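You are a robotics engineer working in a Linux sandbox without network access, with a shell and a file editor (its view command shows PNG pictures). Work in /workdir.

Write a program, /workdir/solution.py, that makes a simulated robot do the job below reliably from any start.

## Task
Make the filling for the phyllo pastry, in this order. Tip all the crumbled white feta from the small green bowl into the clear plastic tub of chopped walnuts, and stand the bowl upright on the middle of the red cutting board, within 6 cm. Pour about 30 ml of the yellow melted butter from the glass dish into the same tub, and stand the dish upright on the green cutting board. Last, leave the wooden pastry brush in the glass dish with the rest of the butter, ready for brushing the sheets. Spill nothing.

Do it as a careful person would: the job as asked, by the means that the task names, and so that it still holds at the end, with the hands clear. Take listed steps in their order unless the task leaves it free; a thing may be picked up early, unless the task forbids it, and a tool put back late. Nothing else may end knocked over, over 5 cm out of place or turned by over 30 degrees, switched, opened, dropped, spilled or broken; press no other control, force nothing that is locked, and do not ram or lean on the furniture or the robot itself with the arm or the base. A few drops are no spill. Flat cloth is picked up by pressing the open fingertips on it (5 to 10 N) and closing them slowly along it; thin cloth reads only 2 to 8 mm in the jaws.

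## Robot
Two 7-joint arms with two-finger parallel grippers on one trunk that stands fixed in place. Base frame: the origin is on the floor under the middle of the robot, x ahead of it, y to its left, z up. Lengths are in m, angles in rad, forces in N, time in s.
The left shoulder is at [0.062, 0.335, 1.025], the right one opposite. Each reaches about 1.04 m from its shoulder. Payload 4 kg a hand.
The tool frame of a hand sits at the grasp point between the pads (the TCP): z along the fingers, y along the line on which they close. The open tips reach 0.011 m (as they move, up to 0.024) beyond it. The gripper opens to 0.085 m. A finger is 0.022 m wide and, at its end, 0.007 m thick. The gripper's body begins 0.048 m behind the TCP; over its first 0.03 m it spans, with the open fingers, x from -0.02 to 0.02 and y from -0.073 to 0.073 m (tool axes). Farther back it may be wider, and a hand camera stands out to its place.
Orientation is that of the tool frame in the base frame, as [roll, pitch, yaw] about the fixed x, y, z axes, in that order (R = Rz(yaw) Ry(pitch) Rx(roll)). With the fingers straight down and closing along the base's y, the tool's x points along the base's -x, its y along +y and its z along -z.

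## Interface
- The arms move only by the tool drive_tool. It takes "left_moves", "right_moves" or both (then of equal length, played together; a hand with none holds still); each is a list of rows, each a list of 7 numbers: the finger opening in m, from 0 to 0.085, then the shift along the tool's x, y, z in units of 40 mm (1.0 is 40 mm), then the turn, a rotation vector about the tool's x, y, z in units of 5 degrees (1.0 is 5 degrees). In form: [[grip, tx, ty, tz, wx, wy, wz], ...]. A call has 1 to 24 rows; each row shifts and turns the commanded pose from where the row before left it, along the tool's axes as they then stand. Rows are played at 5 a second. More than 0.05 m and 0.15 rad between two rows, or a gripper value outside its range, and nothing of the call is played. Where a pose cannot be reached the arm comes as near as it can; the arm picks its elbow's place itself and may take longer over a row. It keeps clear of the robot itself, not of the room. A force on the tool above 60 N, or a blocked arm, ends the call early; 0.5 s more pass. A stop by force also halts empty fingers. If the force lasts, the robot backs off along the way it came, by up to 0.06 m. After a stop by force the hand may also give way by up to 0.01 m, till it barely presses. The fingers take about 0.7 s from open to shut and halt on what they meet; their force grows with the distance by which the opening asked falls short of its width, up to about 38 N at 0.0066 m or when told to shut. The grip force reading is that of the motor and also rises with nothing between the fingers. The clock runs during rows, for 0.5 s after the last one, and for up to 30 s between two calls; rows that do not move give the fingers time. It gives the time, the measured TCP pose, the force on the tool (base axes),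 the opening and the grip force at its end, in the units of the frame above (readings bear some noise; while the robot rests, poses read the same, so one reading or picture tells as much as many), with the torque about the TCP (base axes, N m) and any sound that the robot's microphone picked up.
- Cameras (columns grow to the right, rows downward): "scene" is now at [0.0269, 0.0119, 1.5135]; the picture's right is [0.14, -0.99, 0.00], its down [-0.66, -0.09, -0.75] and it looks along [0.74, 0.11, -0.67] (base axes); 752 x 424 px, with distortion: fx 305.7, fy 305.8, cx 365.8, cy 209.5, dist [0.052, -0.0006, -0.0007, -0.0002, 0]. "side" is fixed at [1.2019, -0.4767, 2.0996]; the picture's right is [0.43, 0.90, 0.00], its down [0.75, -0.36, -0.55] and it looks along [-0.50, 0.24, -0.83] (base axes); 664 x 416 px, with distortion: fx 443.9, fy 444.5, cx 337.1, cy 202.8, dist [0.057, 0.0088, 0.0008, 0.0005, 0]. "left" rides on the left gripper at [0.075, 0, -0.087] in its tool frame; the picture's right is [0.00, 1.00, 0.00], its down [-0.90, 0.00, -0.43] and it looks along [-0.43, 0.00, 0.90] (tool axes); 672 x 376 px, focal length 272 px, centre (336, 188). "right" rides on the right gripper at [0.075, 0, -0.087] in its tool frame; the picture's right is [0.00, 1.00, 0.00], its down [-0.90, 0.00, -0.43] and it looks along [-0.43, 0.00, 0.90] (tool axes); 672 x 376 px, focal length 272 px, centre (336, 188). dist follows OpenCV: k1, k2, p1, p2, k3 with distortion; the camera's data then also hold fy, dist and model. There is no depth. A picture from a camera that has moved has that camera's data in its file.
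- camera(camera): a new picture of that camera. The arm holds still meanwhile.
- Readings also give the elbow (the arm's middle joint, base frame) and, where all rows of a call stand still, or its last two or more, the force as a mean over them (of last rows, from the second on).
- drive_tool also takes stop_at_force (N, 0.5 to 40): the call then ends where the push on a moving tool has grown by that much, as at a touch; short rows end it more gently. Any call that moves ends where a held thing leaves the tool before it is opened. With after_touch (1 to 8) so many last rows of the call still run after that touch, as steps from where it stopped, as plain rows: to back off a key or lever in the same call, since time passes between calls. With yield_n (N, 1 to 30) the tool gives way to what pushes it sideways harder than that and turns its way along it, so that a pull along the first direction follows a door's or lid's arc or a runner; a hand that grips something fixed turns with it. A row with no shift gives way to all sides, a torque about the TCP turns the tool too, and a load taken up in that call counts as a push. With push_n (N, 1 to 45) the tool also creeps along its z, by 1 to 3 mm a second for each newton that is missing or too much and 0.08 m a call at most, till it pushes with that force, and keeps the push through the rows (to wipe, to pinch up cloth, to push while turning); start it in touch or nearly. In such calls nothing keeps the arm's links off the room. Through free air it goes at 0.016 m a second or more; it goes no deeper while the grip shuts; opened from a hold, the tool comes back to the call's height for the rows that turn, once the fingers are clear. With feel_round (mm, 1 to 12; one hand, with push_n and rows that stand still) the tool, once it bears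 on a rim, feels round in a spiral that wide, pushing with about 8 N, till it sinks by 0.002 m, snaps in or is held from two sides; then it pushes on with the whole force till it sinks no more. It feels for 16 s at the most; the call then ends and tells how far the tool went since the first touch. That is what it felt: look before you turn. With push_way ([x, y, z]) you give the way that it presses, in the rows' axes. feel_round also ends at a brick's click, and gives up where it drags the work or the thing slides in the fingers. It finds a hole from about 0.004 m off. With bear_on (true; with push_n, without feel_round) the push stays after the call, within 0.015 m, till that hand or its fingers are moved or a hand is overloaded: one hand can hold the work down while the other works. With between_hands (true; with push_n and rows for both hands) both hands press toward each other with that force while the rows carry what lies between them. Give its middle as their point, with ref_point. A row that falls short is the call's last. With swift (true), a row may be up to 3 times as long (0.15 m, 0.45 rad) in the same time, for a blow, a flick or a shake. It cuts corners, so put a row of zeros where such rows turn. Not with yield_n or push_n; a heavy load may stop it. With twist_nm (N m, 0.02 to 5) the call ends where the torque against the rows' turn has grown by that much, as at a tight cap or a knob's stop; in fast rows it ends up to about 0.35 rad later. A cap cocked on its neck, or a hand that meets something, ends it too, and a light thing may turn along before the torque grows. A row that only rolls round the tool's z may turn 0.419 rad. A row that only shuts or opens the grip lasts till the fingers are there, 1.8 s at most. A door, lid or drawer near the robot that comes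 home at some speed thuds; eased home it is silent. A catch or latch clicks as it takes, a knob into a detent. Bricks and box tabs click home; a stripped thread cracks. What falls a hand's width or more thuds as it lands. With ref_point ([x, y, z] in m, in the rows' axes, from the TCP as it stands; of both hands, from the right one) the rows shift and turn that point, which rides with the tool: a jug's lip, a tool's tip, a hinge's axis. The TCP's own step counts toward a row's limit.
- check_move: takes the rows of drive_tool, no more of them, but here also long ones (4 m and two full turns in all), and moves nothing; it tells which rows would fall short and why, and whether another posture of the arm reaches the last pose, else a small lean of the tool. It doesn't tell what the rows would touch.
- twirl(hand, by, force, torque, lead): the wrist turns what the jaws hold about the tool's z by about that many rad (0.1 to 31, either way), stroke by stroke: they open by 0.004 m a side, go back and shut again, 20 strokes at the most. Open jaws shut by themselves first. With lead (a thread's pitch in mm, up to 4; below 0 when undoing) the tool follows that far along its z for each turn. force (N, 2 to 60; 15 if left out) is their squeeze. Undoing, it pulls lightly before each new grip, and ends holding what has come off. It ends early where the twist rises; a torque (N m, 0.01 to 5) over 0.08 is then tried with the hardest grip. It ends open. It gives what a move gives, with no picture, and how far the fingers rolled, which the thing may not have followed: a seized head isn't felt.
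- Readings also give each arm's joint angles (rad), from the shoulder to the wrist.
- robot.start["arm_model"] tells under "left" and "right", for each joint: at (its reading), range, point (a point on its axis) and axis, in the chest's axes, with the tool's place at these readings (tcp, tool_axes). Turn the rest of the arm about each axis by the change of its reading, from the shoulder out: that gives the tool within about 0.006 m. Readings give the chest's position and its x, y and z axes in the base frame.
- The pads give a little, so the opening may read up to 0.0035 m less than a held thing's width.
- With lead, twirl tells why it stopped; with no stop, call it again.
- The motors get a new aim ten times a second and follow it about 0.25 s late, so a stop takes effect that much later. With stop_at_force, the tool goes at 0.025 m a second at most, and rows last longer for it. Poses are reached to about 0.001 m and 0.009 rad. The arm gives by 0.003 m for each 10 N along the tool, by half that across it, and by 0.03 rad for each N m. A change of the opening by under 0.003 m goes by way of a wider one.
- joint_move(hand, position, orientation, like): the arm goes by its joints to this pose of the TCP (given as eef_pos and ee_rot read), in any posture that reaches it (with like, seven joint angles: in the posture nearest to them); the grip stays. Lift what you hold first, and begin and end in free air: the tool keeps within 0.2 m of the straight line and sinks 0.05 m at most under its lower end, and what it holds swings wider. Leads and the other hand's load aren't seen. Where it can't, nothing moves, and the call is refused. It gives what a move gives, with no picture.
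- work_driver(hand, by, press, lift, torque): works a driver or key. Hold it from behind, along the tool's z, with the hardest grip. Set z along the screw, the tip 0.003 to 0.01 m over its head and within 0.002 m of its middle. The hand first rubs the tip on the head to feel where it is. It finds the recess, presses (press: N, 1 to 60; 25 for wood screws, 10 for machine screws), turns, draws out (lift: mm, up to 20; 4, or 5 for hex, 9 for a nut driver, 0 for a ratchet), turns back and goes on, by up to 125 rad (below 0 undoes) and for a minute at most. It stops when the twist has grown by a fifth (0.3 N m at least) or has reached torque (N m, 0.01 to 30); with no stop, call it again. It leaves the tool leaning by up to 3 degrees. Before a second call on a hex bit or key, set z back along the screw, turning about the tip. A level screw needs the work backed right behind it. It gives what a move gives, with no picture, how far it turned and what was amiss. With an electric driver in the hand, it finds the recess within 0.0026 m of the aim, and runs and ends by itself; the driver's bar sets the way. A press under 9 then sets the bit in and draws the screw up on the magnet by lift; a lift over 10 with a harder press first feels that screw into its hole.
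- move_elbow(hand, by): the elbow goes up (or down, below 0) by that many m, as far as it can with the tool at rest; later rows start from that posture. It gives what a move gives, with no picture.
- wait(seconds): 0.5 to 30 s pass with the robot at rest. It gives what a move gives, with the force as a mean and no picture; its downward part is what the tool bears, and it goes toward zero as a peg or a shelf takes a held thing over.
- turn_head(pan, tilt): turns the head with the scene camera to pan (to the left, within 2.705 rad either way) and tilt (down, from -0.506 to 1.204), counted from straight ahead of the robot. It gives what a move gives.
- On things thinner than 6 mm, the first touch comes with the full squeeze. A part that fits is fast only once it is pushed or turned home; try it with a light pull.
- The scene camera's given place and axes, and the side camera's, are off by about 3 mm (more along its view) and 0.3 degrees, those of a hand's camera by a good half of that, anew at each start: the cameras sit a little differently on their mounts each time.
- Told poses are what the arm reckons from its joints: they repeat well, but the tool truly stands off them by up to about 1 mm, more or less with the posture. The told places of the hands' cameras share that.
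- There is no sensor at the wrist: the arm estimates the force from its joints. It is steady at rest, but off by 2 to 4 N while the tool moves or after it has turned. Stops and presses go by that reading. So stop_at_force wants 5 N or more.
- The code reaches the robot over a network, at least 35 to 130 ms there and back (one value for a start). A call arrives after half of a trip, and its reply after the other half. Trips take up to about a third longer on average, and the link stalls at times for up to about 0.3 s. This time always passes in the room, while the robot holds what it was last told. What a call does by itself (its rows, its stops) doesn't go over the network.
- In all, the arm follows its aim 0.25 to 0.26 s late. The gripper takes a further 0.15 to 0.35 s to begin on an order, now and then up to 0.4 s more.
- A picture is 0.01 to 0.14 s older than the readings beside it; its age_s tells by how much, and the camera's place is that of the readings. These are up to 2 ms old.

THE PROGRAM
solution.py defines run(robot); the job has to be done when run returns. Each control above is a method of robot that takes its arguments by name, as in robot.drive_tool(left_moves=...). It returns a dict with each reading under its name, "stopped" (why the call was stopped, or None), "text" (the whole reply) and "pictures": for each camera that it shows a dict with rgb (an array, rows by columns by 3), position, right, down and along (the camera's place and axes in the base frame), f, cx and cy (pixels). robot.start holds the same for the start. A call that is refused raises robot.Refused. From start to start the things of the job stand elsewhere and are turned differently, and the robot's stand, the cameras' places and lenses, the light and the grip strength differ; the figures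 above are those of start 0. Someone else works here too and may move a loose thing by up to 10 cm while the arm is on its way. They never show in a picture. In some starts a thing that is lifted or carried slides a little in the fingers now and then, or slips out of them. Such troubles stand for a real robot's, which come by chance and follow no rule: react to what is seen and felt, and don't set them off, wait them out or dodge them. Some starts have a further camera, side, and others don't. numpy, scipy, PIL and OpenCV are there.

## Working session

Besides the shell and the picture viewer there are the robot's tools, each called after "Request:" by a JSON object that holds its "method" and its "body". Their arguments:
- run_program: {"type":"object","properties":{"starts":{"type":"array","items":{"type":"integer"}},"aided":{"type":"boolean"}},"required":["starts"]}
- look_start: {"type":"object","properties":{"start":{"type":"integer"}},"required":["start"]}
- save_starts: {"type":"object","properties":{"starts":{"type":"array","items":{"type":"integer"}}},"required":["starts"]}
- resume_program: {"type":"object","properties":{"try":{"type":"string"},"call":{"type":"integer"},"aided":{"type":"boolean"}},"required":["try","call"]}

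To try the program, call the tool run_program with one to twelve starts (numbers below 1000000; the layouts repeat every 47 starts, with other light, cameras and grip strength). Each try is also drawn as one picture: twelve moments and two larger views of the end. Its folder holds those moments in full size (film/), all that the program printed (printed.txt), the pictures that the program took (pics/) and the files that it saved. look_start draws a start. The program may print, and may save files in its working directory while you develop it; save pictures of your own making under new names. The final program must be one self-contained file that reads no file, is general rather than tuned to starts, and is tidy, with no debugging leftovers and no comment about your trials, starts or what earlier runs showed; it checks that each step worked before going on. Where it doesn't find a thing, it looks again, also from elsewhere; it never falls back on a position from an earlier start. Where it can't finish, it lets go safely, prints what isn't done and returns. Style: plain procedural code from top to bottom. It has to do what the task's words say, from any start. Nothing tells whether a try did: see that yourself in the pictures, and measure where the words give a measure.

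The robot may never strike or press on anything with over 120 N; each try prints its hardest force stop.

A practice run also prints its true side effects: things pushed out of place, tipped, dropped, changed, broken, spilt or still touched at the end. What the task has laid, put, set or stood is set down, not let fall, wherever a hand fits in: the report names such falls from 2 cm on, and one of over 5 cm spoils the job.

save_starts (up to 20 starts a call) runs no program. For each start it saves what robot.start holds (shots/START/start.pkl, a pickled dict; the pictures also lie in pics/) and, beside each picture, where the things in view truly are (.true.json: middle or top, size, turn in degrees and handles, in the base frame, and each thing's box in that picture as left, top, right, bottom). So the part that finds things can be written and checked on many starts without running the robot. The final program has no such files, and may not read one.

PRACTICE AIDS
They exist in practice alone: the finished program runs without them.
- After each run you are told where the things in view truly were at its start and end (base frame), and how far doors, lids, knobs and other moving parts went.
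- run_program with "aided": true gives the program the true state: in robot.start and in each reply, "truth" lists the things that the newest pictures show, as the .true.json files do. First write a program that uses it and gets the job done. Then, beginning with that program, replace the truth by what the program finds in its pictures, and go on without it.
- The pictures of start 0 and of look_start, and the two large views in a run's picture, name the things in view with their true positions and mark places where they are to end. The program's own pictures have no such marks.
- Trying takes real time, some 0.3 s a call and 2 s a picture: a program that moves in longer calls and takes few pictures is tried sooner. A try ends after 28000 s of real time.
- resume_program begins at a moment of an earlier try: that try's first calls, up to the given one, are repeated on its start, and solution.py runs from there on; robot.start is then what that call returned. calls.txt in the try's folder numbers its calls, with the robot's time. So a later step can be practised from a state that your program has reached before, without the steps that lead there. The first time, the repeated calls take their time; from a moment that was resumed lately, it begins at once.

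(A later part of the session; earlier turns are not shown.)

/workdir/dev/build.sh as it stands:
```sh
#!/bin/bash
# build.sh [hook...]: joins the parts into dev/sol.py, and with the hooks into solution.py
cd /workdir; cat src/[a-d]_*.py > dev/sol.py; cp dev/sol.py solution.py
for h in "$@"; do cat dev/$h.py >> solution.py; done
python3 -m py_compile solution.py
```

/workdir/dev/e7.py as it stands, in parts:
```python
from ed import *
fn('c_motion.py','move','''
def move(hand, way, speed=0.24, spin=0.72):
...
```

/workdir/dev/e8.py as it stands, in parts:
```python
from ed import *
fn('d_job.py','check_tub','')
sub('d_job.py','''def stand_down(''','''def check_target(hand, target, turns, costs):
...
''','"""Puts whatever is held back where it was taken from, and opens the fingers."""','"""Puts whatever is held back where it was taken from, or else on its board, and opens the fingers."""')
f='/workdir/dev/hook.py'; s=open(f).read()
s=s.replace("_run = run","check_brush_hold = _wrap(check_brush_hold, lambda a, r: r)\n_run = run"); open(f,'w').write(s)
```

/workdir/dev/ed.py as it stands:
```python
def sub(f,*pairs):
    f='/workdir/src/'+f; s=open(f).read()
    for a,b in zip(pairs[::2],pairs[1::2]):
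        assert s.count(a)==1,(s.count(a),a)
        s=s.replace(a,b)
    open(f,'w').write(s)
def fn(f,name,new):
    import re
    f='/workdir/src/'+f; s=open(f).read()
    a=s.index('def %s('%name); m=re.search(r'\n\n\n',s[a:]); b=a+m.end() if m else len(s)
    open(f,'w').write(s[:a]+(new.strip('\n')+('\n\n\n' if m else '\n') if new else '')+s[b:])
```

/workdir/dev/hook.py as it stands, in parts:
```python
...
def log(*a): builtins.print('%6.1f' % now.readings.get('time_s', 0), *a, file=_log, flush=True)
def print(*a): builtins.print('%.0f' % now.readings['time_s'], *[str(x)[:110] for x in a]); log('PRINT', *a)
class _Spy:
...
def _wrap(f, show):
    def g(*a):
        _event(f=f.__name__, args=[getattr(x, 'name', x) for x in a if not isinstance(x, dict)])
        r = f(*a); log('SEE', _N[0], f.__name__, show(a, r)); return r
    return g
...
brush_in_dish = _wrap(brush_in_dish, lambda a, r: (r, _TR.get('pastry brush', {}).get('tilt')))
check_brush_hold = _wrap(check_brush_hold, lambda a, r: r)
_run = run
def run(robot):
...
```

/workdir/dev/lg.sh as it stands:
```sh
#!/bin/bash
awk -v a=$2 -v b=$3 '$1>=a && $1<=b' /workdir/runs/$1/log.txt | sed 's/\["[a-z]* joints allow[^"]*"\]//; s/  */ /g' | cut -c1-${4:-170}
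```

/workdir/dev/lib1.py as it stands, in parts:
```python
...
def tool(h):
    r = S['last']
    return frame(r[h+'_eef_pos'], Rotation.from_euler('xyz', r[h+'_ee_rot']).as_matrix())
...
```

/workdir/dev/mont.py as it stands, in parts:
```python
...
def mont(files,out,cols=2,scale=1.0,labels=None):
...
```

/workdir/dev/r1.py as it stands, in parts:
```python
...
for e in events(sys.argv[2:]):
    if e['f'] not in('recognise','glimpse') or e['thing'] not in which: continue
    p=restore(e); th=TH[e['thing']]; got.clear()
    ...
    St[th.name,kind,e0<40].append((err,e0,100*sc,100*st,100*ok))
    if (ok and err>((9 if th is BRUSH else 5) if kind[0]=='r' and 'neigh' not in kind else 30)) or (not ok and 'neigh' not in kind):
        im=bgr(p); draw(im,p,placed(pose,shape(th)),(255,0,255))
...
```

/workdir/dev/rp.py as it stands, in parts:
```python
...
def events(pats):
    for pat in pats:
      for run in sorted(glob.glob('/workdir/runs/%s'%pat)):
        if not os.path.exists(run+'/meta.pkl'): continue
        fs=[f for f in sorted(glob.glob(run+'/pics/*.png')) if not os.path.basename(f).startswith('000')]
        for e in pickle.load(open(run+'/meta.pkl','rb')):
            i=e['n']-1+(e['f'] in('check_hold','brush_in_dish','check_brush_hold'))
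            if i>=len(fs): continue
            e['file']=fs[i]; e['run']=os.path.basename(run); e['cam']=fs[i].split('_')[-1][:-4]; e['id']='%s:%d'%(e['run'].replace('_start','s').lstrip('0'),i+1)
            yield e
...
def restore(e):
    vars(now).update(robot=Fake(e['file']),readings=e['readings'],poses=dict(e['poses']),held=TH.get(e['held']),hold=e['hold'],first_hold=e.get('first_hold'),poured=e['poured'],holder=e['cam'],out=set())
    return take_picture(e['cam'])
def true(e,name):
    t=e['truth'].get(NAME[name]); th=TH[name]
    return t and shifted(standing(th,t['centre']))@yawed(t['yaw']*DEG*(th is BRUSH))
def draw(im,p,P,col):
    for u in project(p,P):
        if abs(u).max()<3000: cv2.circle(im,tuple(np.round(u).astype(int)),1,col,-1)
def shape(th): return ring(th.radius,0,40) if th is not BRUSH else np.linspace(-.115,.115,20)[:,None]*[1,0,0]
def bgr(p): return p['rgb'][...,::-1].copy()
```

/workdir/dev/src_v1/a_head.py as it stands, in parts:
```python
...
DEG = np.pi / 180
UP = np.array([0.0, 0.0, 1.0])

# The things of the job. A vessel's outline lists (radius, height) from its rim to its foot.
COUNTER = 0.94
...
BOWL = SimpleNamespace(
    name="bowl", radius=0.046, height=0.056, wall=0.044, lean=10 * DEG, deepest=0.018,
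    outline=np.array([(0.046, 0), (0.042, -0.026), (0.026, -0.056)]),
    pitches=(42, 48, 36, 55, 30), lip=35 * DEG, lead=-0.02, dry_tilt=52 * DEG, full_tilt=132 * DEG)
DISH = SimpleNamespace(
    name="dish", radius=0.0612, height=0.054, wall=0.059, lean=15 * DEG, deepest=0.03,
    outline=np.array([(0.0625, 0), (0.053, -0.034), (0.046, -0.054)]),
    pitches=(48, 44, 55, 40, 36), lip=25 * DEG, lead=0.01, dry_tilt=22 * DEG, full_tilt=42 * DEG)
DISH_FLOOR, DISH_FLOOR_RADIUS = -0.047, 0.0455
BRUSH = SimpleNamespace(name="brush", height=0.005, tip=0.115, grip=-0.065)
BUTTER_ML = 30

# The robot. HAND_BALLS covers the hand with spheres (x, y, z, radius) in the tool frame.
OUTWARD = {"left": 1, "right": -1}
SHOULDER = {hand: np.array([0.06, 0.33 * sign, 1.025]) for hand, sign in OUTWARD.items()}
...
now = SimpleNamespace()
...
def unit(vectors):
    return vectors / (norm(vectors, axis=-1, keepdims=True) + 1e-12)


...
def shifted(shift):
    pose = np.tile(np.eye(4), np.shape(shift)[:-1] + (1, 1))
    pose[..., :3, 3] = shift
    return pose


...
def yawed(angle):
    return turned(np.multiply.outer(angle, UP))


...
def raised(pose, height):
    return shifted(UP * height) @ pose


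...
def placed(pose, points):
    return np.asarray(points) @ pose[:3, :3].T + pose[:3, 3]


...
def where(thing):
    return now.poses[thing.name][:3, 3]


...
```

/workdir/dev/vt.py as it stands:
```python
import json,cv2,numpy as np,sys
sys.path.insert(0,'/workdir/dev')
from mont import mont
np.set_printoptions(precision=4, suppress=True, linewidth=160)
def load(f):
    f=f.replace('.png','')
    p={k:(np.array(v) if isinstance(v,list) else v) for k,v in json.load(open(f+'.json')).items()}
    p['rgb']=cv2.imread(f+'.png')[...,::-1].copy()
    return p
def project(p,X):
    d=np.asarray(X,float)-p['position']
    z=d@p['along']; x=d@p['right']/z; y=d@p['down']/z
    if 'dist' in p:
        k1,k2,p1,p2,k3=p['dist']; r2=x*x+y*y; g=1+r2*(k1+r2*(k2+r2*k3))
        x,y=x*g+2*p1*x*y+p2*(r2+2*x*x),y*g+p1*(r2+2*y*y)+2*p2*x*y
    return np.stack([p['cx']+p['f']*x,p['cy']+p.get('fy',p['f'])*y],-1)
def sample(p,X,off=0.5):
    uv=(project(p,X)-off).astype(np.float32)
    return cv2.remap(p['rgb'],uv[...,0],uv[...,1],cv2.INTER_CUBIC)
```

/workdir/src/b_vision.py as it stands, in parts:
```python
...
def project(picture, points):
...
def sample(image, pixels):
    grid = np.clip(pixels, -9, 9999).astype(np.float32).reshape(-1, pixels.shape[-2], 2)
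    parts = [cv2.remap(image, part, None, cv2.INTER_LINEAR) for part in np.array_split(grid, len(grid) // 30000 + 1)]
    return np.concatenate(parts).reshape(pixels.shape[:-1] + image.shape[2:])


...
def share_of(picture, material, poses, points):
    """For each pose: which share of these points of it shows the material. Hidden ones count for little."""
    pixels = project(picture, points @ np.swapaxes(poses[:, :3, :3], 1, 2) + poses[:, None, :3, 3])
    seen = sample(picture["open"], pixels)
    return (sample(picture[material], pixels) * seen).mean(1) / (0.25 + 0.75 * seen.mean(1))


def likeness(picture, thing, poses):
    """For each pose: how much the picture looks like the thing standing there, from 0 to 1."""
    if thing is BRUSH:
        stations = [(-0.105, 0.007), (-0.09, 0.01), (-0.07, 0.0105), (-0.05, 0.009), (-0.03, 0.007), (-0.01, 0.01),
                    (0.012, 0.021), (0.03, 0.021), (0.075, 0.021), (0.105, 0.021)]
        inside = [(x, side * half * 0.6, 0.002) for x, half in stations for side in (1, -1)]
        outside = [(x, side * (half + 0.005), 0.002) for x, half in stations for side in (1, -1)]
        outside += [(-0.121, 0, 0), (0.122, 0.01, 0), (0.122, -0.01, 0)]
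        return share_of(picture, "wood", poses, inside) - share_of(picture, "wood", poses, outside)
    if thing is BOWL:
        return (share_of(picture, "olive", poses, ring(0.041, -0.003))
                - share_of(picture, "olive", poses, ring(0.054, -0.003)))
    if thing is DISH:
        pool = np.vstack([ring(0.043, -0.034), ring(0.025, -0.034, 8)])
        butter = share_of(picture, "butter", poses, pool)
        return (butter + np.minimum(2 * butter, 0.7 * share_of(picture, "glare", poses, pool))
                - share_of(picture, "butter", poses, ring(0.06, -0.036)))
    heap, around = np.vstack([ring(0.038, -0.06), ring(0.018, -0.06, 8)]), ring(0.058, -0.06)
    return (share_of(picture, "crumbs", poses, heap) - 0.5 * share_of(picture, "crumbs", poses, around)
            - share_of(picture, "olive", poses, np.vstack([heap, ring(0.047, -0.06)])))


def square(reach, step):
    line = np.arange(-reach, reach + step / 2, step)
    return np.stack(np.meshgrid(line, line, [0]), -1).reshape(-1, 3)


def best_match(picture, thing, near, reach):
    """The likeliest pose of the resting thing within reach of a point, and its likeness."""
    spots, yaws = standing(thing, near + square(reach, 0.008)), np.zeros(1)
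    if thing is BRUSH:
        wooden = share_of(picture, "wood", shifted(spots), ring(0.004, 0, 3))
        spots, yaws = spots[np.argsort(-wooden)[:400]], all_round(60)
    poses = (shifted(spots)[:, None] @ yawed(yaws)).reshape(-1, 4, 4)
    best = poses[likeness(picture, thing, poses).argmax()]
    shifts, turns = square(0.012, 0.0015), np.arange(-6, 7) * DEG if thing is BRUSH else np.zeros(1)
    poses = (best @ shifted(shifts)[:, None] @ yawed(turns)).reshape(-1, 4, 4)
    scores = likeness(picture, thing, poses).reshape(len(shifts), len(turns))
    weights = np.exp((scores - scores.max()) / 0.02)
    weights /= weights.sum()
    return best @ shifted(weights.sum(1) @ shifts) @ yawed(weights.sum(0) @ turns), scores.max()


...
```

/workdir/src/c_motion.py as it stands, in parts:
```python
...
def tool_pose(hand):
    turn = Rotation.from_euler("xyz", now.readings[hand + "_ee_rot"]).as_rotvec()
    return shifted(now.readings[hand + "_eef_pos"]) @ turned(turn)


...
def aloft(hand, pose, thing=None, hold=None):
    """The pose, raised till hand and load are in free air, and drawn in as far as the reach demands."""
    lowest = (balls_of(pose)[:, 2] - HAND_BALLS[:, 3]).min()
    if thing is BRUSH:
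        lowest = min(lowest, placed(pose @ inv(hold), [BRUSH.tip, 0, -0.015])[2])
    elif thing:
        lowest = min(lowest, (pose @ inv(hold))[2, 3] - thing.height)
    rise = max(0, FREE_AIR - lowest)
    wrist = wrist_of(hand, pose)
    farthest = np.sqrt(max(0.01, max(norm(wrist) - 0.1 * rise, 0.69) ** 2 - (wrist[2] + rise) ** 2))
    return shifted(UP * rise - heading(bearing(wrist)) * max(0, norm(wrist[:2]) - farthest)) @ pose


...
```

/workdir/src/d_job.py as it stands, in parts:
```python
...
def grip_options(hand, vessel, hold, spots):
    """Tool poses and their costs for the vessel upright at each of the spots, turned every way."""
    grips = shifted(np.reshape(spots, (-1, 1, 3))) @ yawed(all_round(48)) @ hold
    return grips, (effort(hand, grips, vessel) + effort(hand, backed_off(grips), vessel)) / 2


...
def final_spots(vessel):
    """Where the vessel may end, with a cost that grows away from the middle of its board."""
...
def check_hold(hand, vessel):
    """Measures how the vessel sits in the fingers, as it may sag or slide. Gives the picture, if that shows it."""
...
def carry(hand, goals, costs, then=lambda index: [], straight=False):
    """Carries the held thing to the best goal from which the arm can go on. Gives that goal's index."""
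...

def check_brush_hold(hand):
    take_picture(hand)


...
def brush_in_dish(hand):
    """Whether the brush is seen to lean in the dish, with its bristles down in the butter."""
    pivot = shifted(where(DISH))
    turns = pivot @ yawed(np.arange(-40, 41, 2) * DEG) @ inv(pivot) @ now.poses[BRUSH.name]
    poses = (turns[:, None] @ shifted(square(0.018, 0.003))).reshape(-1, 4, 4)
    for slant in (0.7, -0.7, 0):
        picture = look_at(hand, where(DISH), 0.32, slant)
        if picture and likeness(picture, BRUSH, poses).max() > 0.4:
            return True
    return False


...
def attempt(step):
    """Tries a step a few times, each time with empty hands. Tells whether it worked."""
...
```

View /workdir/dev/m2.png

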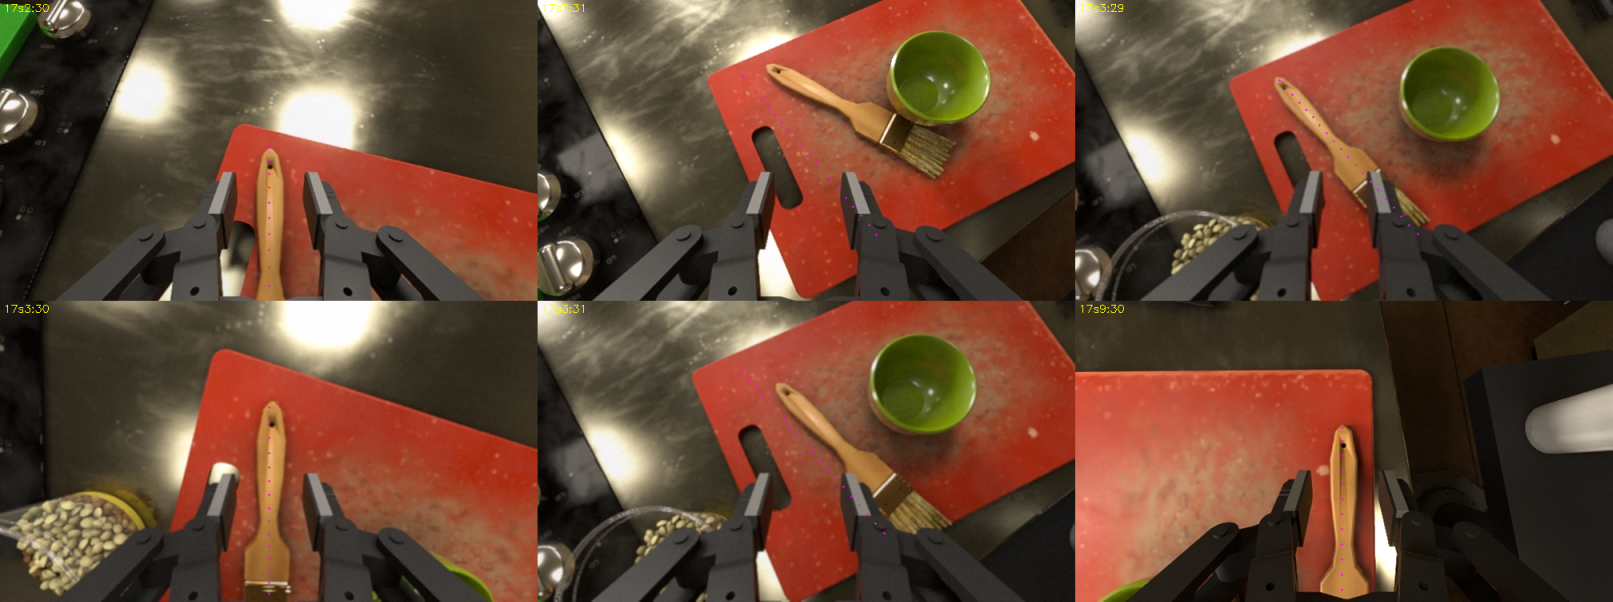

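```bash
cd /workdir/dev; cat x1.py | head -20; python3 - <<'EOF'
from rp import *
acc=0;w=0;accw=0
xs=np.arange(-0.135,0.135,0.00025); ys=np.arange(-0.04,0.04,0.00025)
G=np.stack(np.meshgrid(xs,ys,[0.001]),-1)[:,:,0]
ims=[];lab=[]
for e in events(['017*']):
    if e['f']=='recognise' and e['thing']=='brush':
        p=restore(e); T=true(e,'brush')
        # lateral alignment
        c=(T@shifted(np.arange(-.005,.005,.0005)[:,None]*[0,1,0])[:,None]@yawed(np.arange(-1.5,1.6,.5)*DEG)).reshape(-1,4,4)
        s=likeness(p,BRUSH,c); k=np.exp((s-s.max())/0.01); T=(c*k[:,None,None]).sum(0)/k.sum()
        u=project(p,placed(T,G)); o=sample(p['open'],u)
        acc=acc+sample(p['rgb'].astype('f4'),u)*o[...,None]; w=w+o; accw=accw+sample(p['wood'],u)*o
    if e['f']=='check_brush_hold' and e['run'][9:] in('2','4','9'):
        p=restore(e); im=bgr(p); draw(im,p,placed(tool_pose(e['cam'])@inv(now.hold),shape(BRUSH)),(255,0,255)); ims.append(im); lab.append(e['id'])
A=(acc/w[...,None])[...,::-1].astype('u1'); W=accw/w
B=np.dstack([(W*255).astype('u1')]*3); M=np.vstack([A,B]).copy()
for x in np.arange(-0.12,0.121,0.02): cv2.putText(M,'|%d'%round(x*1000),(int((x+0.135)/0.00025)-2,320),0,0.4,(0,255,255))
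cv2.imwrite('m1.png',M)
for x in list(np.arange(-0.12,-0.09,0.003))+list(np.arange(-0.09,-0.02,0.01))+list(np.arange(-0.02,0.02,0.004))+list(np.arange(0.02,0.121,0.01)): print('%d:%.1f'%(round(x*1000),W[:,int((x+0.135)/0.00025)][abs(ys)<0.03].sum()*0.125),end=' ')
mont(ims[:12],'m2.png',4,0.6,lab)
EOF
grep -h 'IN brush' ../runs/017*/log.txt | sed 's/.*IN brush//' | cut -c1-30 | tr -s ' ' | uniq | tr '\n' ';'
```

```text
def run(robot):
    vars(now).update(robot=robot, readings=robot.start, poses={}, out={'left'}, opening={'left':0.0,'right':0.026}, held=DISH, hold=pinch(DISH,1,32*DEG), holder='left', poured={})
    h='left'; g=tool_pose(h); top=aloft(h,g,DISH,now.hold); low=blend(g,top,0.4)
    def go(goal,pace,k=0):
        a=tool_pose(h); ps=[a]+[blend(a,goal,f) for f in np.cumsum(pace)/np.sum(pace)]
        now.readings=robot.drive_tool(left_moves=rows_along(ps+[ps[-1]]*k,0.0)); e=[(tool_pose(h)-goal)[2,3]*1000]
        now.readings=robot.wait(seconds=0.5); e.append((tool_pose(h)-goal)[2,3]*1000)
        return np.round(e,1)
    sine=lambda n: np.sin((np.arange(n)+0.5)*np.pi/n)
    log('first',go(low,sine(12)))
    for k in range(6):
        log('step',k,go(top,[1,1,1,1],k)); n=(6,8,10,12,14,18)[k]; log('    sine',n,go(low,sine(n)),now.readings['left_gripper_width'])
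-120:0.0 -117:0.0 -114:1.0 -111:3.2 -108:5.0 -105:6.0 -102:6.8 -99:6.8 -96:7.3 -93:8.5 -90:8.9 -80:9.8 -70:9.8 -60:9.5 -50:9.0 -40:8.3 -30:7.7 -20:6.9 -16:6.9 -12:7.3 -8:8.0 -4:8.6 0:9.5 4:11.6 8:14.1 12:16.4 16:17.7 20:18.0 30:18.3 40:17.8 50:15.7 60:13.8 70:18.3 80:18.7 90:18.8 100:18.0 110:15.8 120:0.4  [61. 0. 39.] tilt 0 ; [61. -1. 40.] tilt 0 ; [61. -0. 40.] tilt 0 ; [61. -1. 39.] tilt 0 ; [61. 1. 40.] tilt 0 ; [-51. 1. -23.] tilt 1 ; [-55. 1. -19.] tilt 4 ; [-54. 0. -19.] tilt 37 ; [-54. -0. -19.] tilt 41 ; [-53. 0. -22.] tilt 30 ; [-56. 0. -24.] tilt 25 ; [-60. 1. -9.] tilt 1 ; [-60. 0. -8.] tilt 1 ; [-60. 0. -9.] tilt 33 ; [-59. 1. -9.] tilt 36 ; [-60. 1. -9.] tilt 28 ; [-64. 1. -10.] tilt 24 ; [-61. 0. -9.] tilt 0 ; [-61. -0. -8.] tilt 0 ; [-61. 0. -9.] tilt 0 ; [-61. 1. -9.] tilt 0 ; [-62. 1. -8.] tilt 0 ; [-60. -0. -8.] tilt 0 ; [-60. 1. -8.] tilt 0 ; [-53. -0. -23.] tilt 1 ; [-53. 0. -23.] tilt 32 ; [-53. -0. -23.] tilt 37 ; [-53. 0. -23.] tilt 27 ; [-56. -0. -23.] tilt 27 ; [-61. -1. 6.] tilt 0 ; [-62. -1. 7.] tilt 0 ; [-61. -1. 7.] tilt 0 ; [-62. -1. 6.] tilt 0 ; [-62. -1. 7.] tilt 0 ; [-61. 0. 20.] tilt 1 ; [-61. -0. 20.] tilt 0 ; [-61. 1. 20.] tilt 33 ; [-61. -0. 20.] tilt 37 ; [-61. -1. 20.] tilt 27 ; [-65. 1. 21.] tilt 25 ; [65. 2. 20.] tilt 0 ; [65. 1. 19.] tilt 1 ; [65. 1. 20.] tilt 1 ; [65. 1. 19.] tilt 0 ; [65. 1. 20.] tilt 0 ; [-60. -1. -8.] tilt 1 ; [-60. -1. -9.] tilt 1 ; [-59. -0. -8.] tilt 33 ; [-61. -1. -9.] tilt 37 ; [-60. -0. -8.] tilt 28 ; [-62. -1. -11.] tilt 25 ; [-74. 1. 55.] tilt 0 stopp; [-62. 0. 5.] tilt 0 ; [-62. 0. 6.] tilt 1 ; [-63. 1. 5.] tilt 0 ; [-62. 0. 6.] tilt 1 ; [-63. 0. 7.] tilt 0 ; [-63. -0. 7.] tilt 0 ; [-64. 0. 9.] tilt 2 ; [-63. -0. 9.] tilt 36 ; [-63. 0. 9.] tilt 39 ; [-63. 0. 9.] tilt 30 ; [-68. -0. 9.] tilt 25 ; [57.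 -1. 38.] tilt 1 ; [56. 0. 38.] tilt 0 ; [56. -1. 38.] tilt 0 ; [56. -1. 39.] tilt 0 ; [-62. 1. 7.] tilt 1 ; [-62. 0. 7.] tilt 0 ; [-62. 0. 7.] tilt 1 ; [-62. -0. 7.] tilt 1 ; [-62. 0. 6.] tilt 0 ; [-62. 1. 6.] tilt 1 ; [-62. 0. 6.] tilt 0 ; [-62. 0. 6.] tilt 32 ; [-62. 0. 6.] tilt 36 ; [-63. 0. 6.] tilt 27 ; [-67. 1. 6.] tilt 24 ; [36. 0. 66.] tilt 1 ; [36. -0. 66.] tilt 0 ; [36. -0. 67.] tilt 33 ; [36. 0. 67.] tilt 37 ; [35. -0. 67.] tilt 28 ; [36. 0. 68.] tilt 26 ; [61. -1. 19.] tilt 0 ; [61. 0. 20.] tilt 0 ; [61. 1. 19.] tilt 0 ; [61. 0. 19.] tilt 0 ; [61. 0. 21.] tilt 0 ; [-62. 0. -10.] tilt 0 ; [-62. -1. -11.] tilt 1 ; [-62. 0. -10.] tilt 0 ; [-63. 0. -10.] tilt 32 ; [-62. 0. -9.] tilt 36 ; [-62. 0. -10.] tilt 27 ; [-63. 1. -11.] tilt 26 ;
```

View /workdir/dev/m1.png

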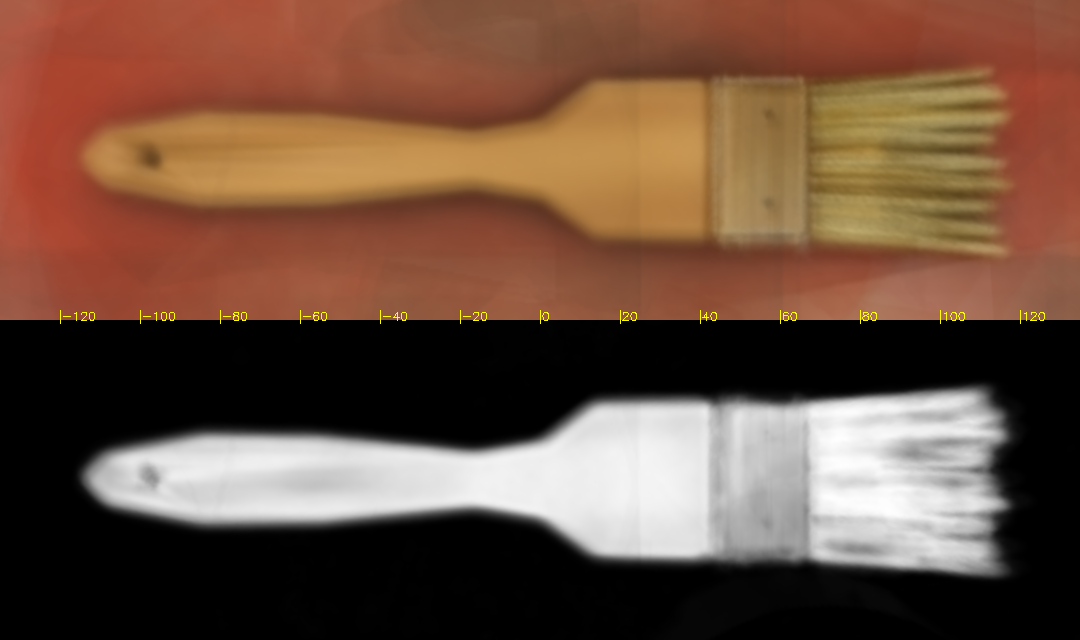

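View /workdir/dev/m2.png

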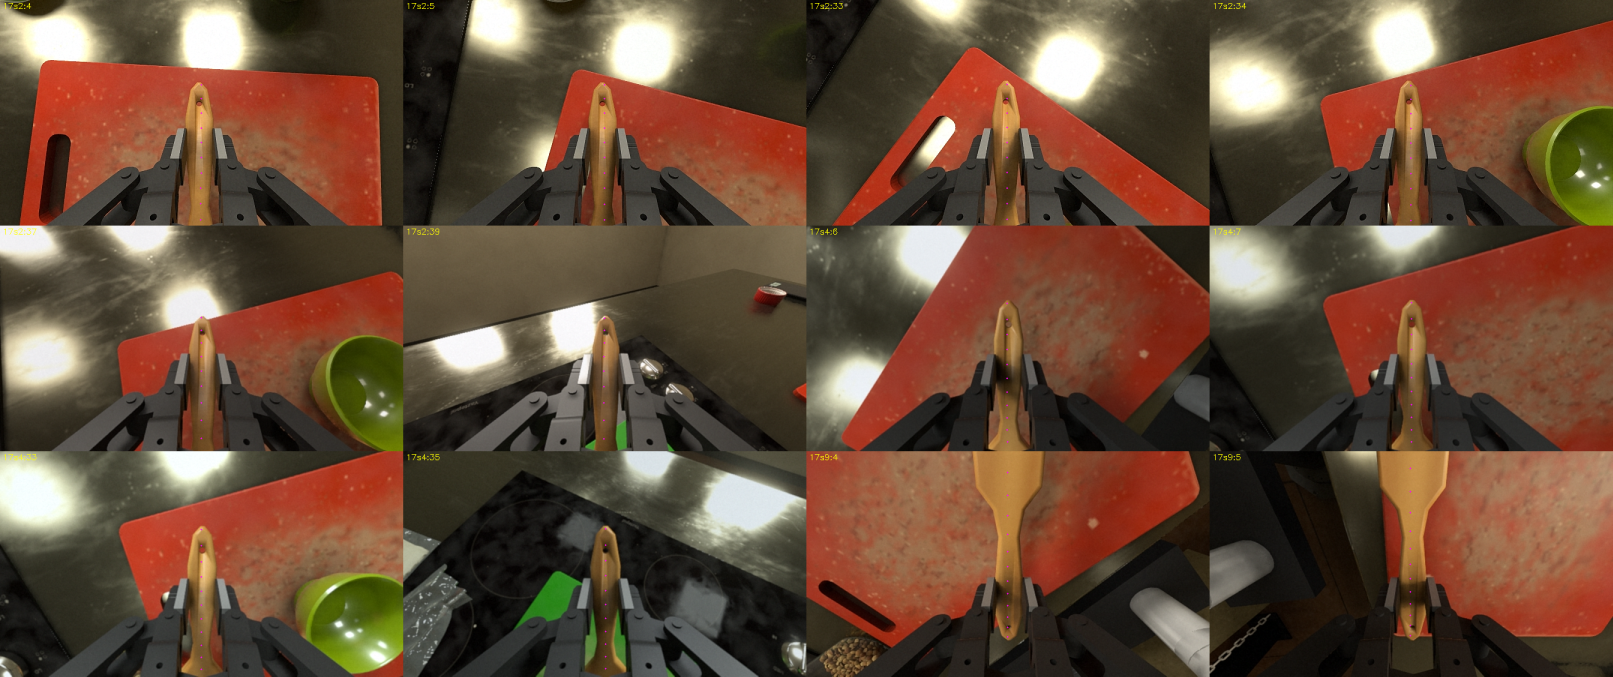

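```bash
cd /workdir/dev; cat > sl.py <<'EOF'
import re,glob,sys,numpy as np
for f in sorted(glob.glob('/workdir/runs/%s/log.txt'%sys.argv[1])):
    last=None; out=[]
    for l in open(f):
        m=re.search(r'w ([\d.]+) \S+ IN (\w+) \[(.*?)\] tilt (\d+)',l)
        if not m:
            if 'drive' in l: last=None
            continue
        v=np.array(m[3].split(),float)
        if last is None: first=v
        elif np.linalg.norm(v-last)>2.3 and float(m[1])<0.025: out.append('%s@%s %s t%s'%(m[2],l.split()[0],(v-last).astype(int),m[4]))
        last=v
    print(f.split('/')[-2],*out,sep=' | ')
EOF
python3 sl.py '017*'; cat > e9.py <<'EOF'
from ed import *
sub('a_head.py','''BRUSH = SimpleNamespace(name="brush", height=0.005, tip=0.115, grip=-0.065)''','''BRUSH = SimpleNamespace(
    name="brush", height=0.005, tip=0.115, grip=-0.065, ferrule=0.04,
    outline=np.array([(-0.1145, 0), (-0.108, 0.007), (-0.085, 0.0117), (-0.055, 0.0115), (-0.017, 0.007),
                      (0, 0.01), (0.013, 0.0197), (0.066, 0.0197), (0.113, 0.0235), (0.114, 0)]))''',
"# The things of the job. A vessel's outline lists (radius, height) from its rim to its foot.","# The things of the job. An outline lists (radius, height) down a vessel, or (x, half width) along the brush.")
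s=open('/workdir/src/b_vision.py').read()
a=s.index('        stations = [(-0.105'); b=s.index('    if thing is BOWL:\n        return (share_of')
s=s[:a]+'        return brush_likeness(picture, poses, 0.004)\n'+s[b:]
s=s.replace('def likeness(','''def brush_likeness(picture, poses, margin, up_to=BRUSH.tip):
    """For each pose: how much more wood shows a margin inside of the brush's outline than outside of it."""
    marks = np.append(0, np.cumsum(norm(np.diff(BRUSH.outline, axis=0), axis=1)))
    edge = np.column_stack([np.interp(np.arange(0, marks[-1], 2.5 * margin), marks, c) for c in BRUSH.outline.T])
    edge = np.pad(edge[edge[:, 0] < up_to], ((0, 0), (0, 1)), constant_values=0.001)
    edge = np.vstack([edge[:0:-1] * [1, -1, 1], edge])
    outward = margin * np.cross(UP, unit(np.gradient(edge, axis=0)))
    return share_of(picture, "wood", poses, edge - outward) - share_of(picture, "wood", poses, edge + outward)


def likeness(''')
s=s.replace('''    scores = likeness(picture, thing, poses).reshape(len(shifts), len(turns))
''','''    scores = brush_likeness(picture, poses, 0.002) if thing is BRUSH else likeness(picture, thing, poses)
    scores = scores.reshape(len(shifts), len(turns))
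''').replace('''    shifts, turns = square(0.012, 0.0015), np.arange(-6, 7) * DEG if thing is BRUSH else np.zeros(1)
''','''    shifts, turns = square(0.012, 0.0015), np.zeros(1)
    if thing is BRUSH:
        shifts, turns = shifts * [1.7, 0.6, 0], np.arange(-6, 7) * DEG
''').replace('''    return best @ shifted(weights.sum(1) @ shifts) @ yawed(weights.sum(0) @ turns), scores.max()
''','''    best = best @ shifted(weights.sum(1) @ shifts) @ yawed(weights.sum(0) @ turns)
    return best, likeness(picture, thing, best[None])[0]
''')
open('/workdir/src/b_vision.py','w').write(s)
fn('d_job.py','check_brush_hold','')
sub('d_job.py','''0.06)
    check_brush_hold(hand)
''','0.06)\n','''    check_brush_hold(hand)
''','','likeness(picture, BRUSH, poses).max() > 0.4','brush_likeness(picture, poses, 0.004, BRUSH.ferrule).max() > 0.5')
sub('c_motion.py','[BRUSH.tip, 0, -0.015]','[BRUSH.tip, 0, -0.03]')
f='/workdir/dev/hook.py'; s=open(f).read()
s=s.replace("check_brush_hold = _wrap(check_brush_hold, lambda a, r: r)\n",""); open(f,'w').write(s)
EOF
python3 e9.py; ./build.sh hook; sed -i 's/(9 if th is BRUSH else 5)/5.5/' r1.py; python3 r1.py brush '017*' '014*'; cat > r4.py <<'EOF'
from rp import *
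for e in events(sys.argv[1:]):
    if e['f']=='brush_in_dish':
        p=restore(e); pivot = shifted(where(DISH)); print(e['id'],end=' ')
        for off in (0,90,180,270):
            turns = pivot @ yawed((off+np.arange(-40, 41, 2)) * DEG) @ inv(pivot) @ now.poses[BRUSH.name]
            poses = (turns[:, None] @ shifted(square(0.018, 0.003))).reshape(-1, 4, 4)
            p['open'][:]=1
            print('%.2f'%brush_likeness(p,poses,0.004,BRUSH.ferrule).max(),end=' ')
        print(end='| ')
EOF
python3 r4.py '014*' '017*'
```

```text
017_start0 | bowl@60.6 [-58 -43  55] t0 | bowl@86.4 [-4  2  5] t1 | dish@178.5 [1 0 4] t22 | brush@223.6 [-4  0  4] t4 | brush@236.3 [ 1  0 -3] t30
017_start11 | bowl@41.6 [-2  0 -3] t1 | bowl@65.2 [ 0  4 -3] t4
017_start2
017_start3
017_start34 | brush@235.7 [-2 -1 -1] t37
017_start4 | bowl@79.0 [0 1 3] t3 | bowl@90.6 [1 1 3] t89 | bowl@102.4 [ 0 -1  4] t4 | dish@142.4 [ 0 -1  4] t4
017_start5
017_start6 | bowl@85.8 [-5 -2  5] t6 | bowl@91.1 [-11  -4   7] t10 | bowl@97.5 [ 1  2 -2] t8 | bowl@100.6 [ 0  2 -2] t11 | dish@155.5 [0 0 4] t22
017_start7 | bowl@40.5 [-2 -1 -2] t2 | bowl@47.4 [-2  1  1] t51 | bowl@62.9 [-1 -3 -3] t1
017_start9 | bowl@87.8 [ 2  1 -1] t2
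brush g-scene True 16 err [ 5.6 11.3] coarse [ 5.6 11.3] like [24. 46. 72.] rim [0. 0. 0.] ok 94%
brush r True 71 err [1.6 3.4] coarse [1.6 3.4] like [63. 82. 94.] rim [0. 0. 0.] ok 100%
brush r-near True 15 err [1.8 4.2] coarse [1.8 4.2] like [64. 77. 85.] rim [0. 0. 0.] ok 100%
1 bad
14s1:27 0.89 0.06 0.11 0.16 | 14s10:27 0.86 0.08 0.12 0.19 | 14s15:29 0.91 0.12 0.14 0.14 | 14s20:24 0.79 0.08 0.11 0.17 | 14s8:25 0.82 0.09 0.10 0.12 | 17s0:38 0.86 0.06 0.10 0.17 | 17s11:27 0.86 0.07 0.13 0.18 | 17s2:40 0.79 0.07 0.10 0.15 | 17s3:36 0.79 0.07 0.11 0.15 | 17s34:39 0.89 0.07 0.20 0.20 | 17s4:36 0.79 0.09 0.23 0.14 | 17s6:34 0.81 0.10 0.15 0.12 | 17s7:29 0.32 0.11 0.06 0.06 | 17s9:34 0.87 0.09 0.13 0.15 | 
```

```bash
cd /workdir/dev; ./lg.sh 017_start6 62 106 | cut -d' ' -f2- | sed 's/\[[^]]*\] el//' | cut -c1-130; grep -h 'check_hold dish' ../runs/017_start{0,4,6}/log.txt | cut -c1-100; python3 - <<'EOF'
from rp import *
ims=[];lab=[]
for e in events(['017_start7','017_start6']):
    if e['f']=='brush_in_dish' and e['id']=='17s7:29':
        for f in sorted(glob.glob('/workdir/runs/017_start7/pics/*.png'))[-2:]:
            p=load(f); im=bgr(p); draw(im,p,placed(e['poses']['brush'],shape(BRUSH)),(255,0,255)); ims.append(im); lab.append(f[-14:])
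    if e['run']=='017_start6' and e['f']=='check_hold' and e['args'][1]=='bowl':
        p=restore(e); im=bgr(p); tool=tool_pose(e['cam']); draw(im,p,placed(tool@inv(now.first_hold),shape(BOWL)),(255,255,0)); check_hold(e['cam'],BOWL); draw(im,p,placed(tool@inv(now.hold),shape(BOWL)),(255,0,255)); ims.append(im); lab.append(e['id'])
mont(ims,'m1.png',3,0.7,lab)
EOF
```

```text
62.6 drive r [0.3962, -0.0304, 1.1093]  1.44 F 2 w 0.0072 26.5 IN bowl [-24. 37. 35.] tilt 1 
67.1 SEE 12 recognise tub True [0.502 0.056 1.023] err 2.5
67.1 drive r [0.4845, 0.1601, 1.098]  1.30 F 2 w 0.0072 25.7 IN bowl [-24. 38. 35.] tilt 1 
69.7 drive r [0.4968, 0.1256, 1.1252]  1.42 F 4 w 0.0072 27.0 IN bowl [-24. 36. 34.] tilt 52 
74.1 SEE 13 check_hold bowl tilt 54.1 true 52 err [-0.1 0.6 -5. ]
74.1 drive r [0.5127, 0.0704, 1.1251]  1.43 F 4 w 0.0068 26.9 IN bowl [-24. 37. 34.] tilt 88 
79.2 drive r [0.5319, 0.0162, 1.0976]  1.37 F 5 w 0.0068 27.0 IN bowl [-24. 38. 35.] tilt 129 
85.8 drive r [0.4781, 0.1642, 1.104]  1.29 F 1 w 0.0049 24.6 IN bowl [-29. 36. 40.] tilt 6 
91.1 drive r [0.5283, -0.1765, 1.0447]  1.40 F 2 w 0.0042 23.3 IN bowl [-40. 32. 47.] tilt 10 
94.5 SEE 14 check_hold bowl tilt 16.2 true 10 err [-4.8 9.2 11.7]
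94.5 drive r [0.5392, -0.1803, 1.0261]  1.37 F 2 w 0.0042 23.3 IN bowl [-40. 32. 47.] tilt 6 
97.5 drive r [0.5396, -0.1794, 1.025]  1.37 F 1 w 0.0042 24.0 IN bowl [-39. 34. 45.] tilt 8 stopped in row 5 (right hand): the for
99.1 drive r [0.5398, -0.1799, 1.0242]  1.37 F 1 w 0.0042 23.0 IN bowl [-38. 34. 45.] tilt 9 stopped in row 4 (right hand): the fo
100.6 drive r [0.5393, -0.1787, 1.0228]  1.37 F 2 w 0.0042 23.4 IN bowl [-38. 36. 43.] tilt 11 stopped in row 5 (right hand): the 
102.2 drive r [0.5393, -0.1796, 1.023]  1.37 F 1 w 0.0258 0.1 IN bowl [-43. 37. 46.] tilt 0 
103.3 drive r [0.5211, -0.1499, 1.0701]  1.39 F 2 w 0.0258 0.1 
105.3 SEE 15 recognise bowl True [ 0.52 -0.235 1.008] err 3.0
105.3 SEE 15 feta_in False
105.3 drive r [0.3595, -0.6598, 1.2505]  1.45 F 1 w 0.0258 0.1 
 149.4 SEE 24 check_hold dish tilt 4.8 true 5 err [-1.1  1.  -3.1]
 163.3 SEE 26 check_hold dish tilt 0.2 true 0 err [-0.7  1.1 -2.8]
 166.2 SEE 27 check_hold dish tilt 20.9 true 22 err [-0.6  1.2 -3.9]
 178.5 SEE 28 check_hold dish tilt 0.1 true 1 err [-0.5  0.  -4.4]
 181.3 SEE 29 check_hold dish tilt 22.0 true 22 err [-2.2  3.5 -0.6]
 195.4 SEE 30 check_hold dish tilt 1.3 true 1 err [-0.9  0.8 -3. ]
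 200.6 SEE 31 check_hold dish tilt 0.1 true 1 err [-1.3  1.6 -3.2]
 142.4 SEE 22 check_hold dish tilt 2.1 true 2 err [-0.5 -0.1 -2.4]
 156.1 SEE 24 check_hold dish tilt 3.9 true 4 err [-0.6 -1.  -2.4]
 159.1 SEE 25 check_hold dish tilt 22.8 true 22 err [-0.6  1.5 -1. ]
 171.4 SEE 26 check_hold dish tilt 1.0 true 0 err [-0.4 -1.2 -2.7]
 174.6 SEE 27 check_hold dish tilt 23.5 true 23 err [-1.1  2.2 -0. ]
 187.7 SEE 28 check_hold dish tilt 2.0 true 1 err [-0.2 -1.7 -3.3]
 192.8 SEE 29 check_hold dish tilt 1.0 true 1 err [-0.2 -1.3 -3.1]
 127.0 SEE 20 check_hold dish tilt 3.9 true 3 err [-0.2  0.3 -2.3]
 140.5 SEE 22 check_hold dish tilt 1.3 true 1 err [ 0.3  0.6 -3.7]
 143.3 SEE 23 check_hold dish tilt 23.5 true 22 err [-0.3  3.1  0.2]
 155.5 SEE 24 check_hold dish tilt 1.8 true 1 err [-0.   0.2 -4.5]
 158.2 SEE 25 check_hold dish tilt 23.5 true 22 err [0.1 4.8 1.7]
 171.6 SEE 26 check_hold dish tilt 2.1 true 2 err [-0.5  1.  -4. ]
 176.5 SEE 27 check_hold dish tilt 0.2 true 0 err [ 0.2  0.3 -3.6]
```

View /workdir/dev/m1.png

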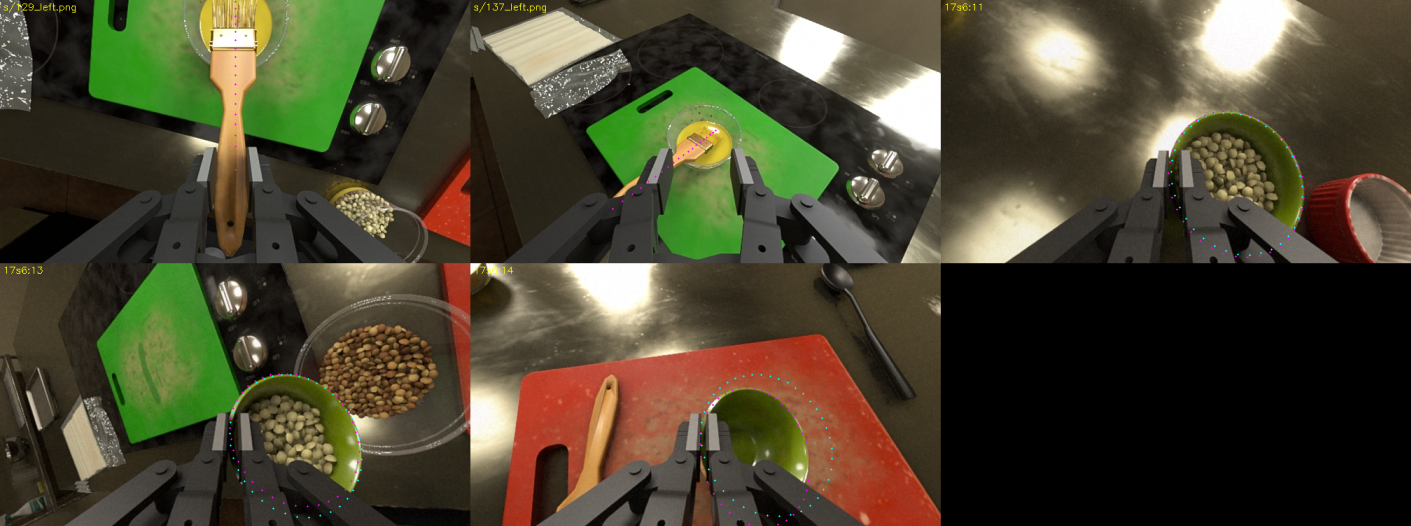

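```bash
cd /workdir/dev; cat > x2.py <<'EOF'

def _job(robot):
    vars(now).update(robot=robot, readings=robot.start, poses={}, out=set(), opening=dict.fromkeys(SHOULDER, 0.085),
        held=None, hold=None, first_hold=None, holder=None, poured={BOWL.name: False, DISH.name: False}, butter_at_first=None)
    BOWL.deepest = DEEP
    global tip_feta
    once = tip_feta
    def tip_feta(hand):
        once(hand)
        for k in range(3):
            grips, costs = grip_options(hand, BOWL, now.hold, final_spots(BOWL)[0])
            carry(hand, raised(grips, 0.04), costs); check_hold(hand, BOWL)
            once(hand)
    attempt(find_boards); attempt(add_feta)
def run(robot): _job(_Spy(robot))
DEEP = 0.025
EOF
./build.sh hook x2
```

```text
(no output)
```

Request:
{"method": "run_program", "body": {"starts": [6,7,0], "aided": true}}

```text
start 6: the program ran to its end; ended at 197 s after 103 calls; force stops 0; side effects: none; picture: runs/018_start6/film.png
truly, at the start (base frame, m): pinch bowl middle [0.883, -0.369, 0.968], turned 64.0 degrees; deli tub middle [0.502, 0.054, 0.982], turned 90.0 degrees; red cutting board top [0.524, -0.239, 0.952], turned 82.0 degrees; butter dish middle [0.881, 0.041, 0.968], turned 66.0 degrees; green cutting board top [0.653, 0.415, 0.956], turned 90.0 degrees; pastry brush middle [0.571, -0.269, 0.957], turned 120.0 degrees; rear right hob knob middle [0.579, 0.183, 0.956], turned to 0.0 degrees (shut 0.0, open 240.0); serving spoon middle [0.638, -0.534, 0.95], turned -17.0 degrees; rear left hob knob middle [0.664, 0.184, 0.956], turned to 0.0 degrees (shut 0.0, open 240.0)
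truly, at the end (base frame, m): pinch bowl middle [0.533, -0.206, 0.98], turned 126.0 degrees; deli tub middle [0.465, 0.055, 0.982], turned 78.0 degrees; red cutting board top [0.524, -0.239, 0.952], turned 82.0 degrees; butter dish middle [0.881, 0.041, 0.968], turned 66.0 degrees; green cutting board top [0.653, 0.415, 0.956], turned 90.0 degrees; pastry brush middle [0.543, -0.083, 0.957], turned 158.0 degrees; cutting board middle [0.524, -0.219, 0.946], turned 82.0 degrees; serving spoon middle [0.638, -0.534, 0.95], turned -17.0 degrees; plastic wrapper middle [0.562, 0.795, 0.951], its own corners [[0.668, 0.741, 0.945], [0.693, 0.851, 0.944], [0.452, 0.861, 0.94], [0.44, 0.726, 0.94]], 70% lying open
truly, parts that move: rear right hob knob turns from 0 (shut) to 240 (open) degrees: 0 at the start, 0 to 0 on the way, 0 at the end; rear left hob knob turns from 0 (shut) to 240 (open) degrees: 0 at the start, 0 to 0 on the way, 0 at the end; cutlery drawer slides from 0 (shut) to 320 (open) mm: 0 at the start, 0 to 0 on the way, 0 at the end; front left hob knob turns from 0 (shut) to 240 (open) degrees: 0 at the start, 0 to 0 on the way, 0 at the end; front right hob knob turns from 0 (shut) to 240 (open) degrees: 0 at the start, 0 to 0 on the way, 0 at the end; kitchen scale tare button slides from 0 (shut) to 2 (open) mm: -0 at the start, -0 to -0 on the way, -0 at the end

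start 7: the program ran to its end; ended at 171 s after 85 calls; force stops 0; side effects: none; picture: runs/018_start7/film.png
truly, at the start (base frame, m): pinch bowl middle [0.898, -0.244, 0.968], turned 100.0 degrees; deli tub middle [0.46, 0.128, 0.982], turned 71.0 degrees; red cutting board top [0.574, -0.239, 0.952], turned 82.0 degrees; butter dish middle [0.92, -0.046, 0.968], turned -33.0 degrees; green cutting board top [0.703, 0.415, 0.956], turned 90.0 degrees; pastry brush middle [0.636, -0.137, 0.957], turned -49.0 degrees; rear right hob knob middle [0.629, 0.183, 0.956], turned to 0.0 degrees (shut 0.0, open 240.0)
truly, at the end (base frame, m): pinch bowl middle [0.572, -0.217, 0.98], turned 62.0 degrees; deli tub middle [0.46, 0.128, 0.982], turned 71.0 degrees; red cutting board top [0.574, -0.239, 0.952], turned 82.0 degrees; butter dish middle [0.92, -0.046, 0.968], turned -33.0 degrees; green cutting board top [0.703, 0.415, 0.956], turned 90.0 degrees; pastry brush middle [0.636, -0.137, 0.957], turned -49.0 degrees; cutting board middle [0.574, -0.219, 0.946], turned 82.0 degrees; rear right hob knob middle [0.629, 0.183, 0.956], turned to 0.0 degrees (shut 0.0, open 240.0); serving spoon middle [0.688, -0.534, 0.95], turned -17.0 degrees; rear left hob knob middle [0.714, 0.184, 0.956], turned to 0.0 degrees (shut 0.0, open 240.0); plastic wrapper middle [0.612, 0.795, 0.951], its own corners [[0.718, 0.741, 0.945], [0.743, 0.851, 0.944], [0.502, 0.861, 0.94], [0.49, 0.726, 0.94]], 70% lying open
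truly, parts that move: rear right hob knob turns from 0 (shut) to 240 (open) degrees: 0 at the start, 0 to 0 on the way, 0 at the end; rear left hob knob turns from 0 (shut) to 240 (open) degrees: 0 at the start, 0 to 0 on the way, 0 at the end; front left hob knob turns from 0 (shut) to 240 (open) degrees: 0 at the start, 0 to 0 on the way, 0 at the end; front right hob knob turns from 0 (shut) to 240 (open) degrees: 0 at the start, 0 to 0 on the way, 0 at the end

start 0: the program ran to its end; ended at 205 s after 104 calls; force stops 0; side effects: none; picture: runs/018_start0/film.png
truly, at the start (base frame, m): pinch bowl middle [0.881, -0.338, 0.968], turned -135.0 degrees; deli tub middle [0.602, 0.054, 0.982], turned 90.0 degrees; red cutting board top [0.624, -0.239, 0.952], turned 82.0 degrees; butter dish middle [0.994, 0.004, 0.968], turned 171.0 degrees; green cutting board top [0.753, 0.415, 0.956], turned 90.0 degrees; pastry brush middle [0.675, -0.188, 0.957], turned -20.0 degrees
truly, at the end (base frame, m): pinch bowl middle [0.65, -0.217, 0.98], turned -137.0 degrees; deli tub middle [0.606, 0.048, 0.982], turned 91.0 degrees; red cutting board top [0.624, -0.239, 0.952], turned 82.0 degrees; butter dish middle [0.994, 0.004, 0.968], turned 171.0 degrees; green cutting board top [0.753, 0.415, 0.956], turned 90.0 degrees; pastry brush middle [0.503, -0.259, 0.957], turned 82.0 degrees; cutting board middle [0.624, -0.219, 0.946], turned 82.0 degrees; rear right hob knob middle [0.679, 0.183, 0.956], turned to 0.0 degrees (shut 0.0, open 240.0); serving spoon middle [0.738, -0.534, 0.95], turned -17.0 degrees; rear left hob knob middle [0.764, 0.184, 0.956], turned to 0.0 degrees (shut 0.0, open 240.0); plastic wrapper middle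 [0.662, 0.795, 0.951], its own corners [[0.768, 0.741, 0.945], [0.793, 0.851, 0.944], [0.552, 0.861, 0.94], [0.54, 0.726, 0.94]], 70% lying open
truly, parts that move: rear right hob knob turns from 0 (shut) to 240 (open) degrees: 0 at the start, 0 to 0 on the way, 0 at the end; rear left hob knob turns from 0 (shut) to 240 (open) degrees: 0 at the start, 0 to 0 on the way, 0 at the end; cutlery drawer slides from 0 (shut) to 320 (open) mm: 0 at the start, 0 to 0 on the way, 0 at the end; front left hob knob turns from 0 (shut) to 240 (open) degrees: 0 at the start, 0 to 0 on the way, 0 at the end; front right hob knob turns from 0 (shut) to 240 (open) degrees: 0 at the start, 0 to 0 on the way, 0 at the end
```

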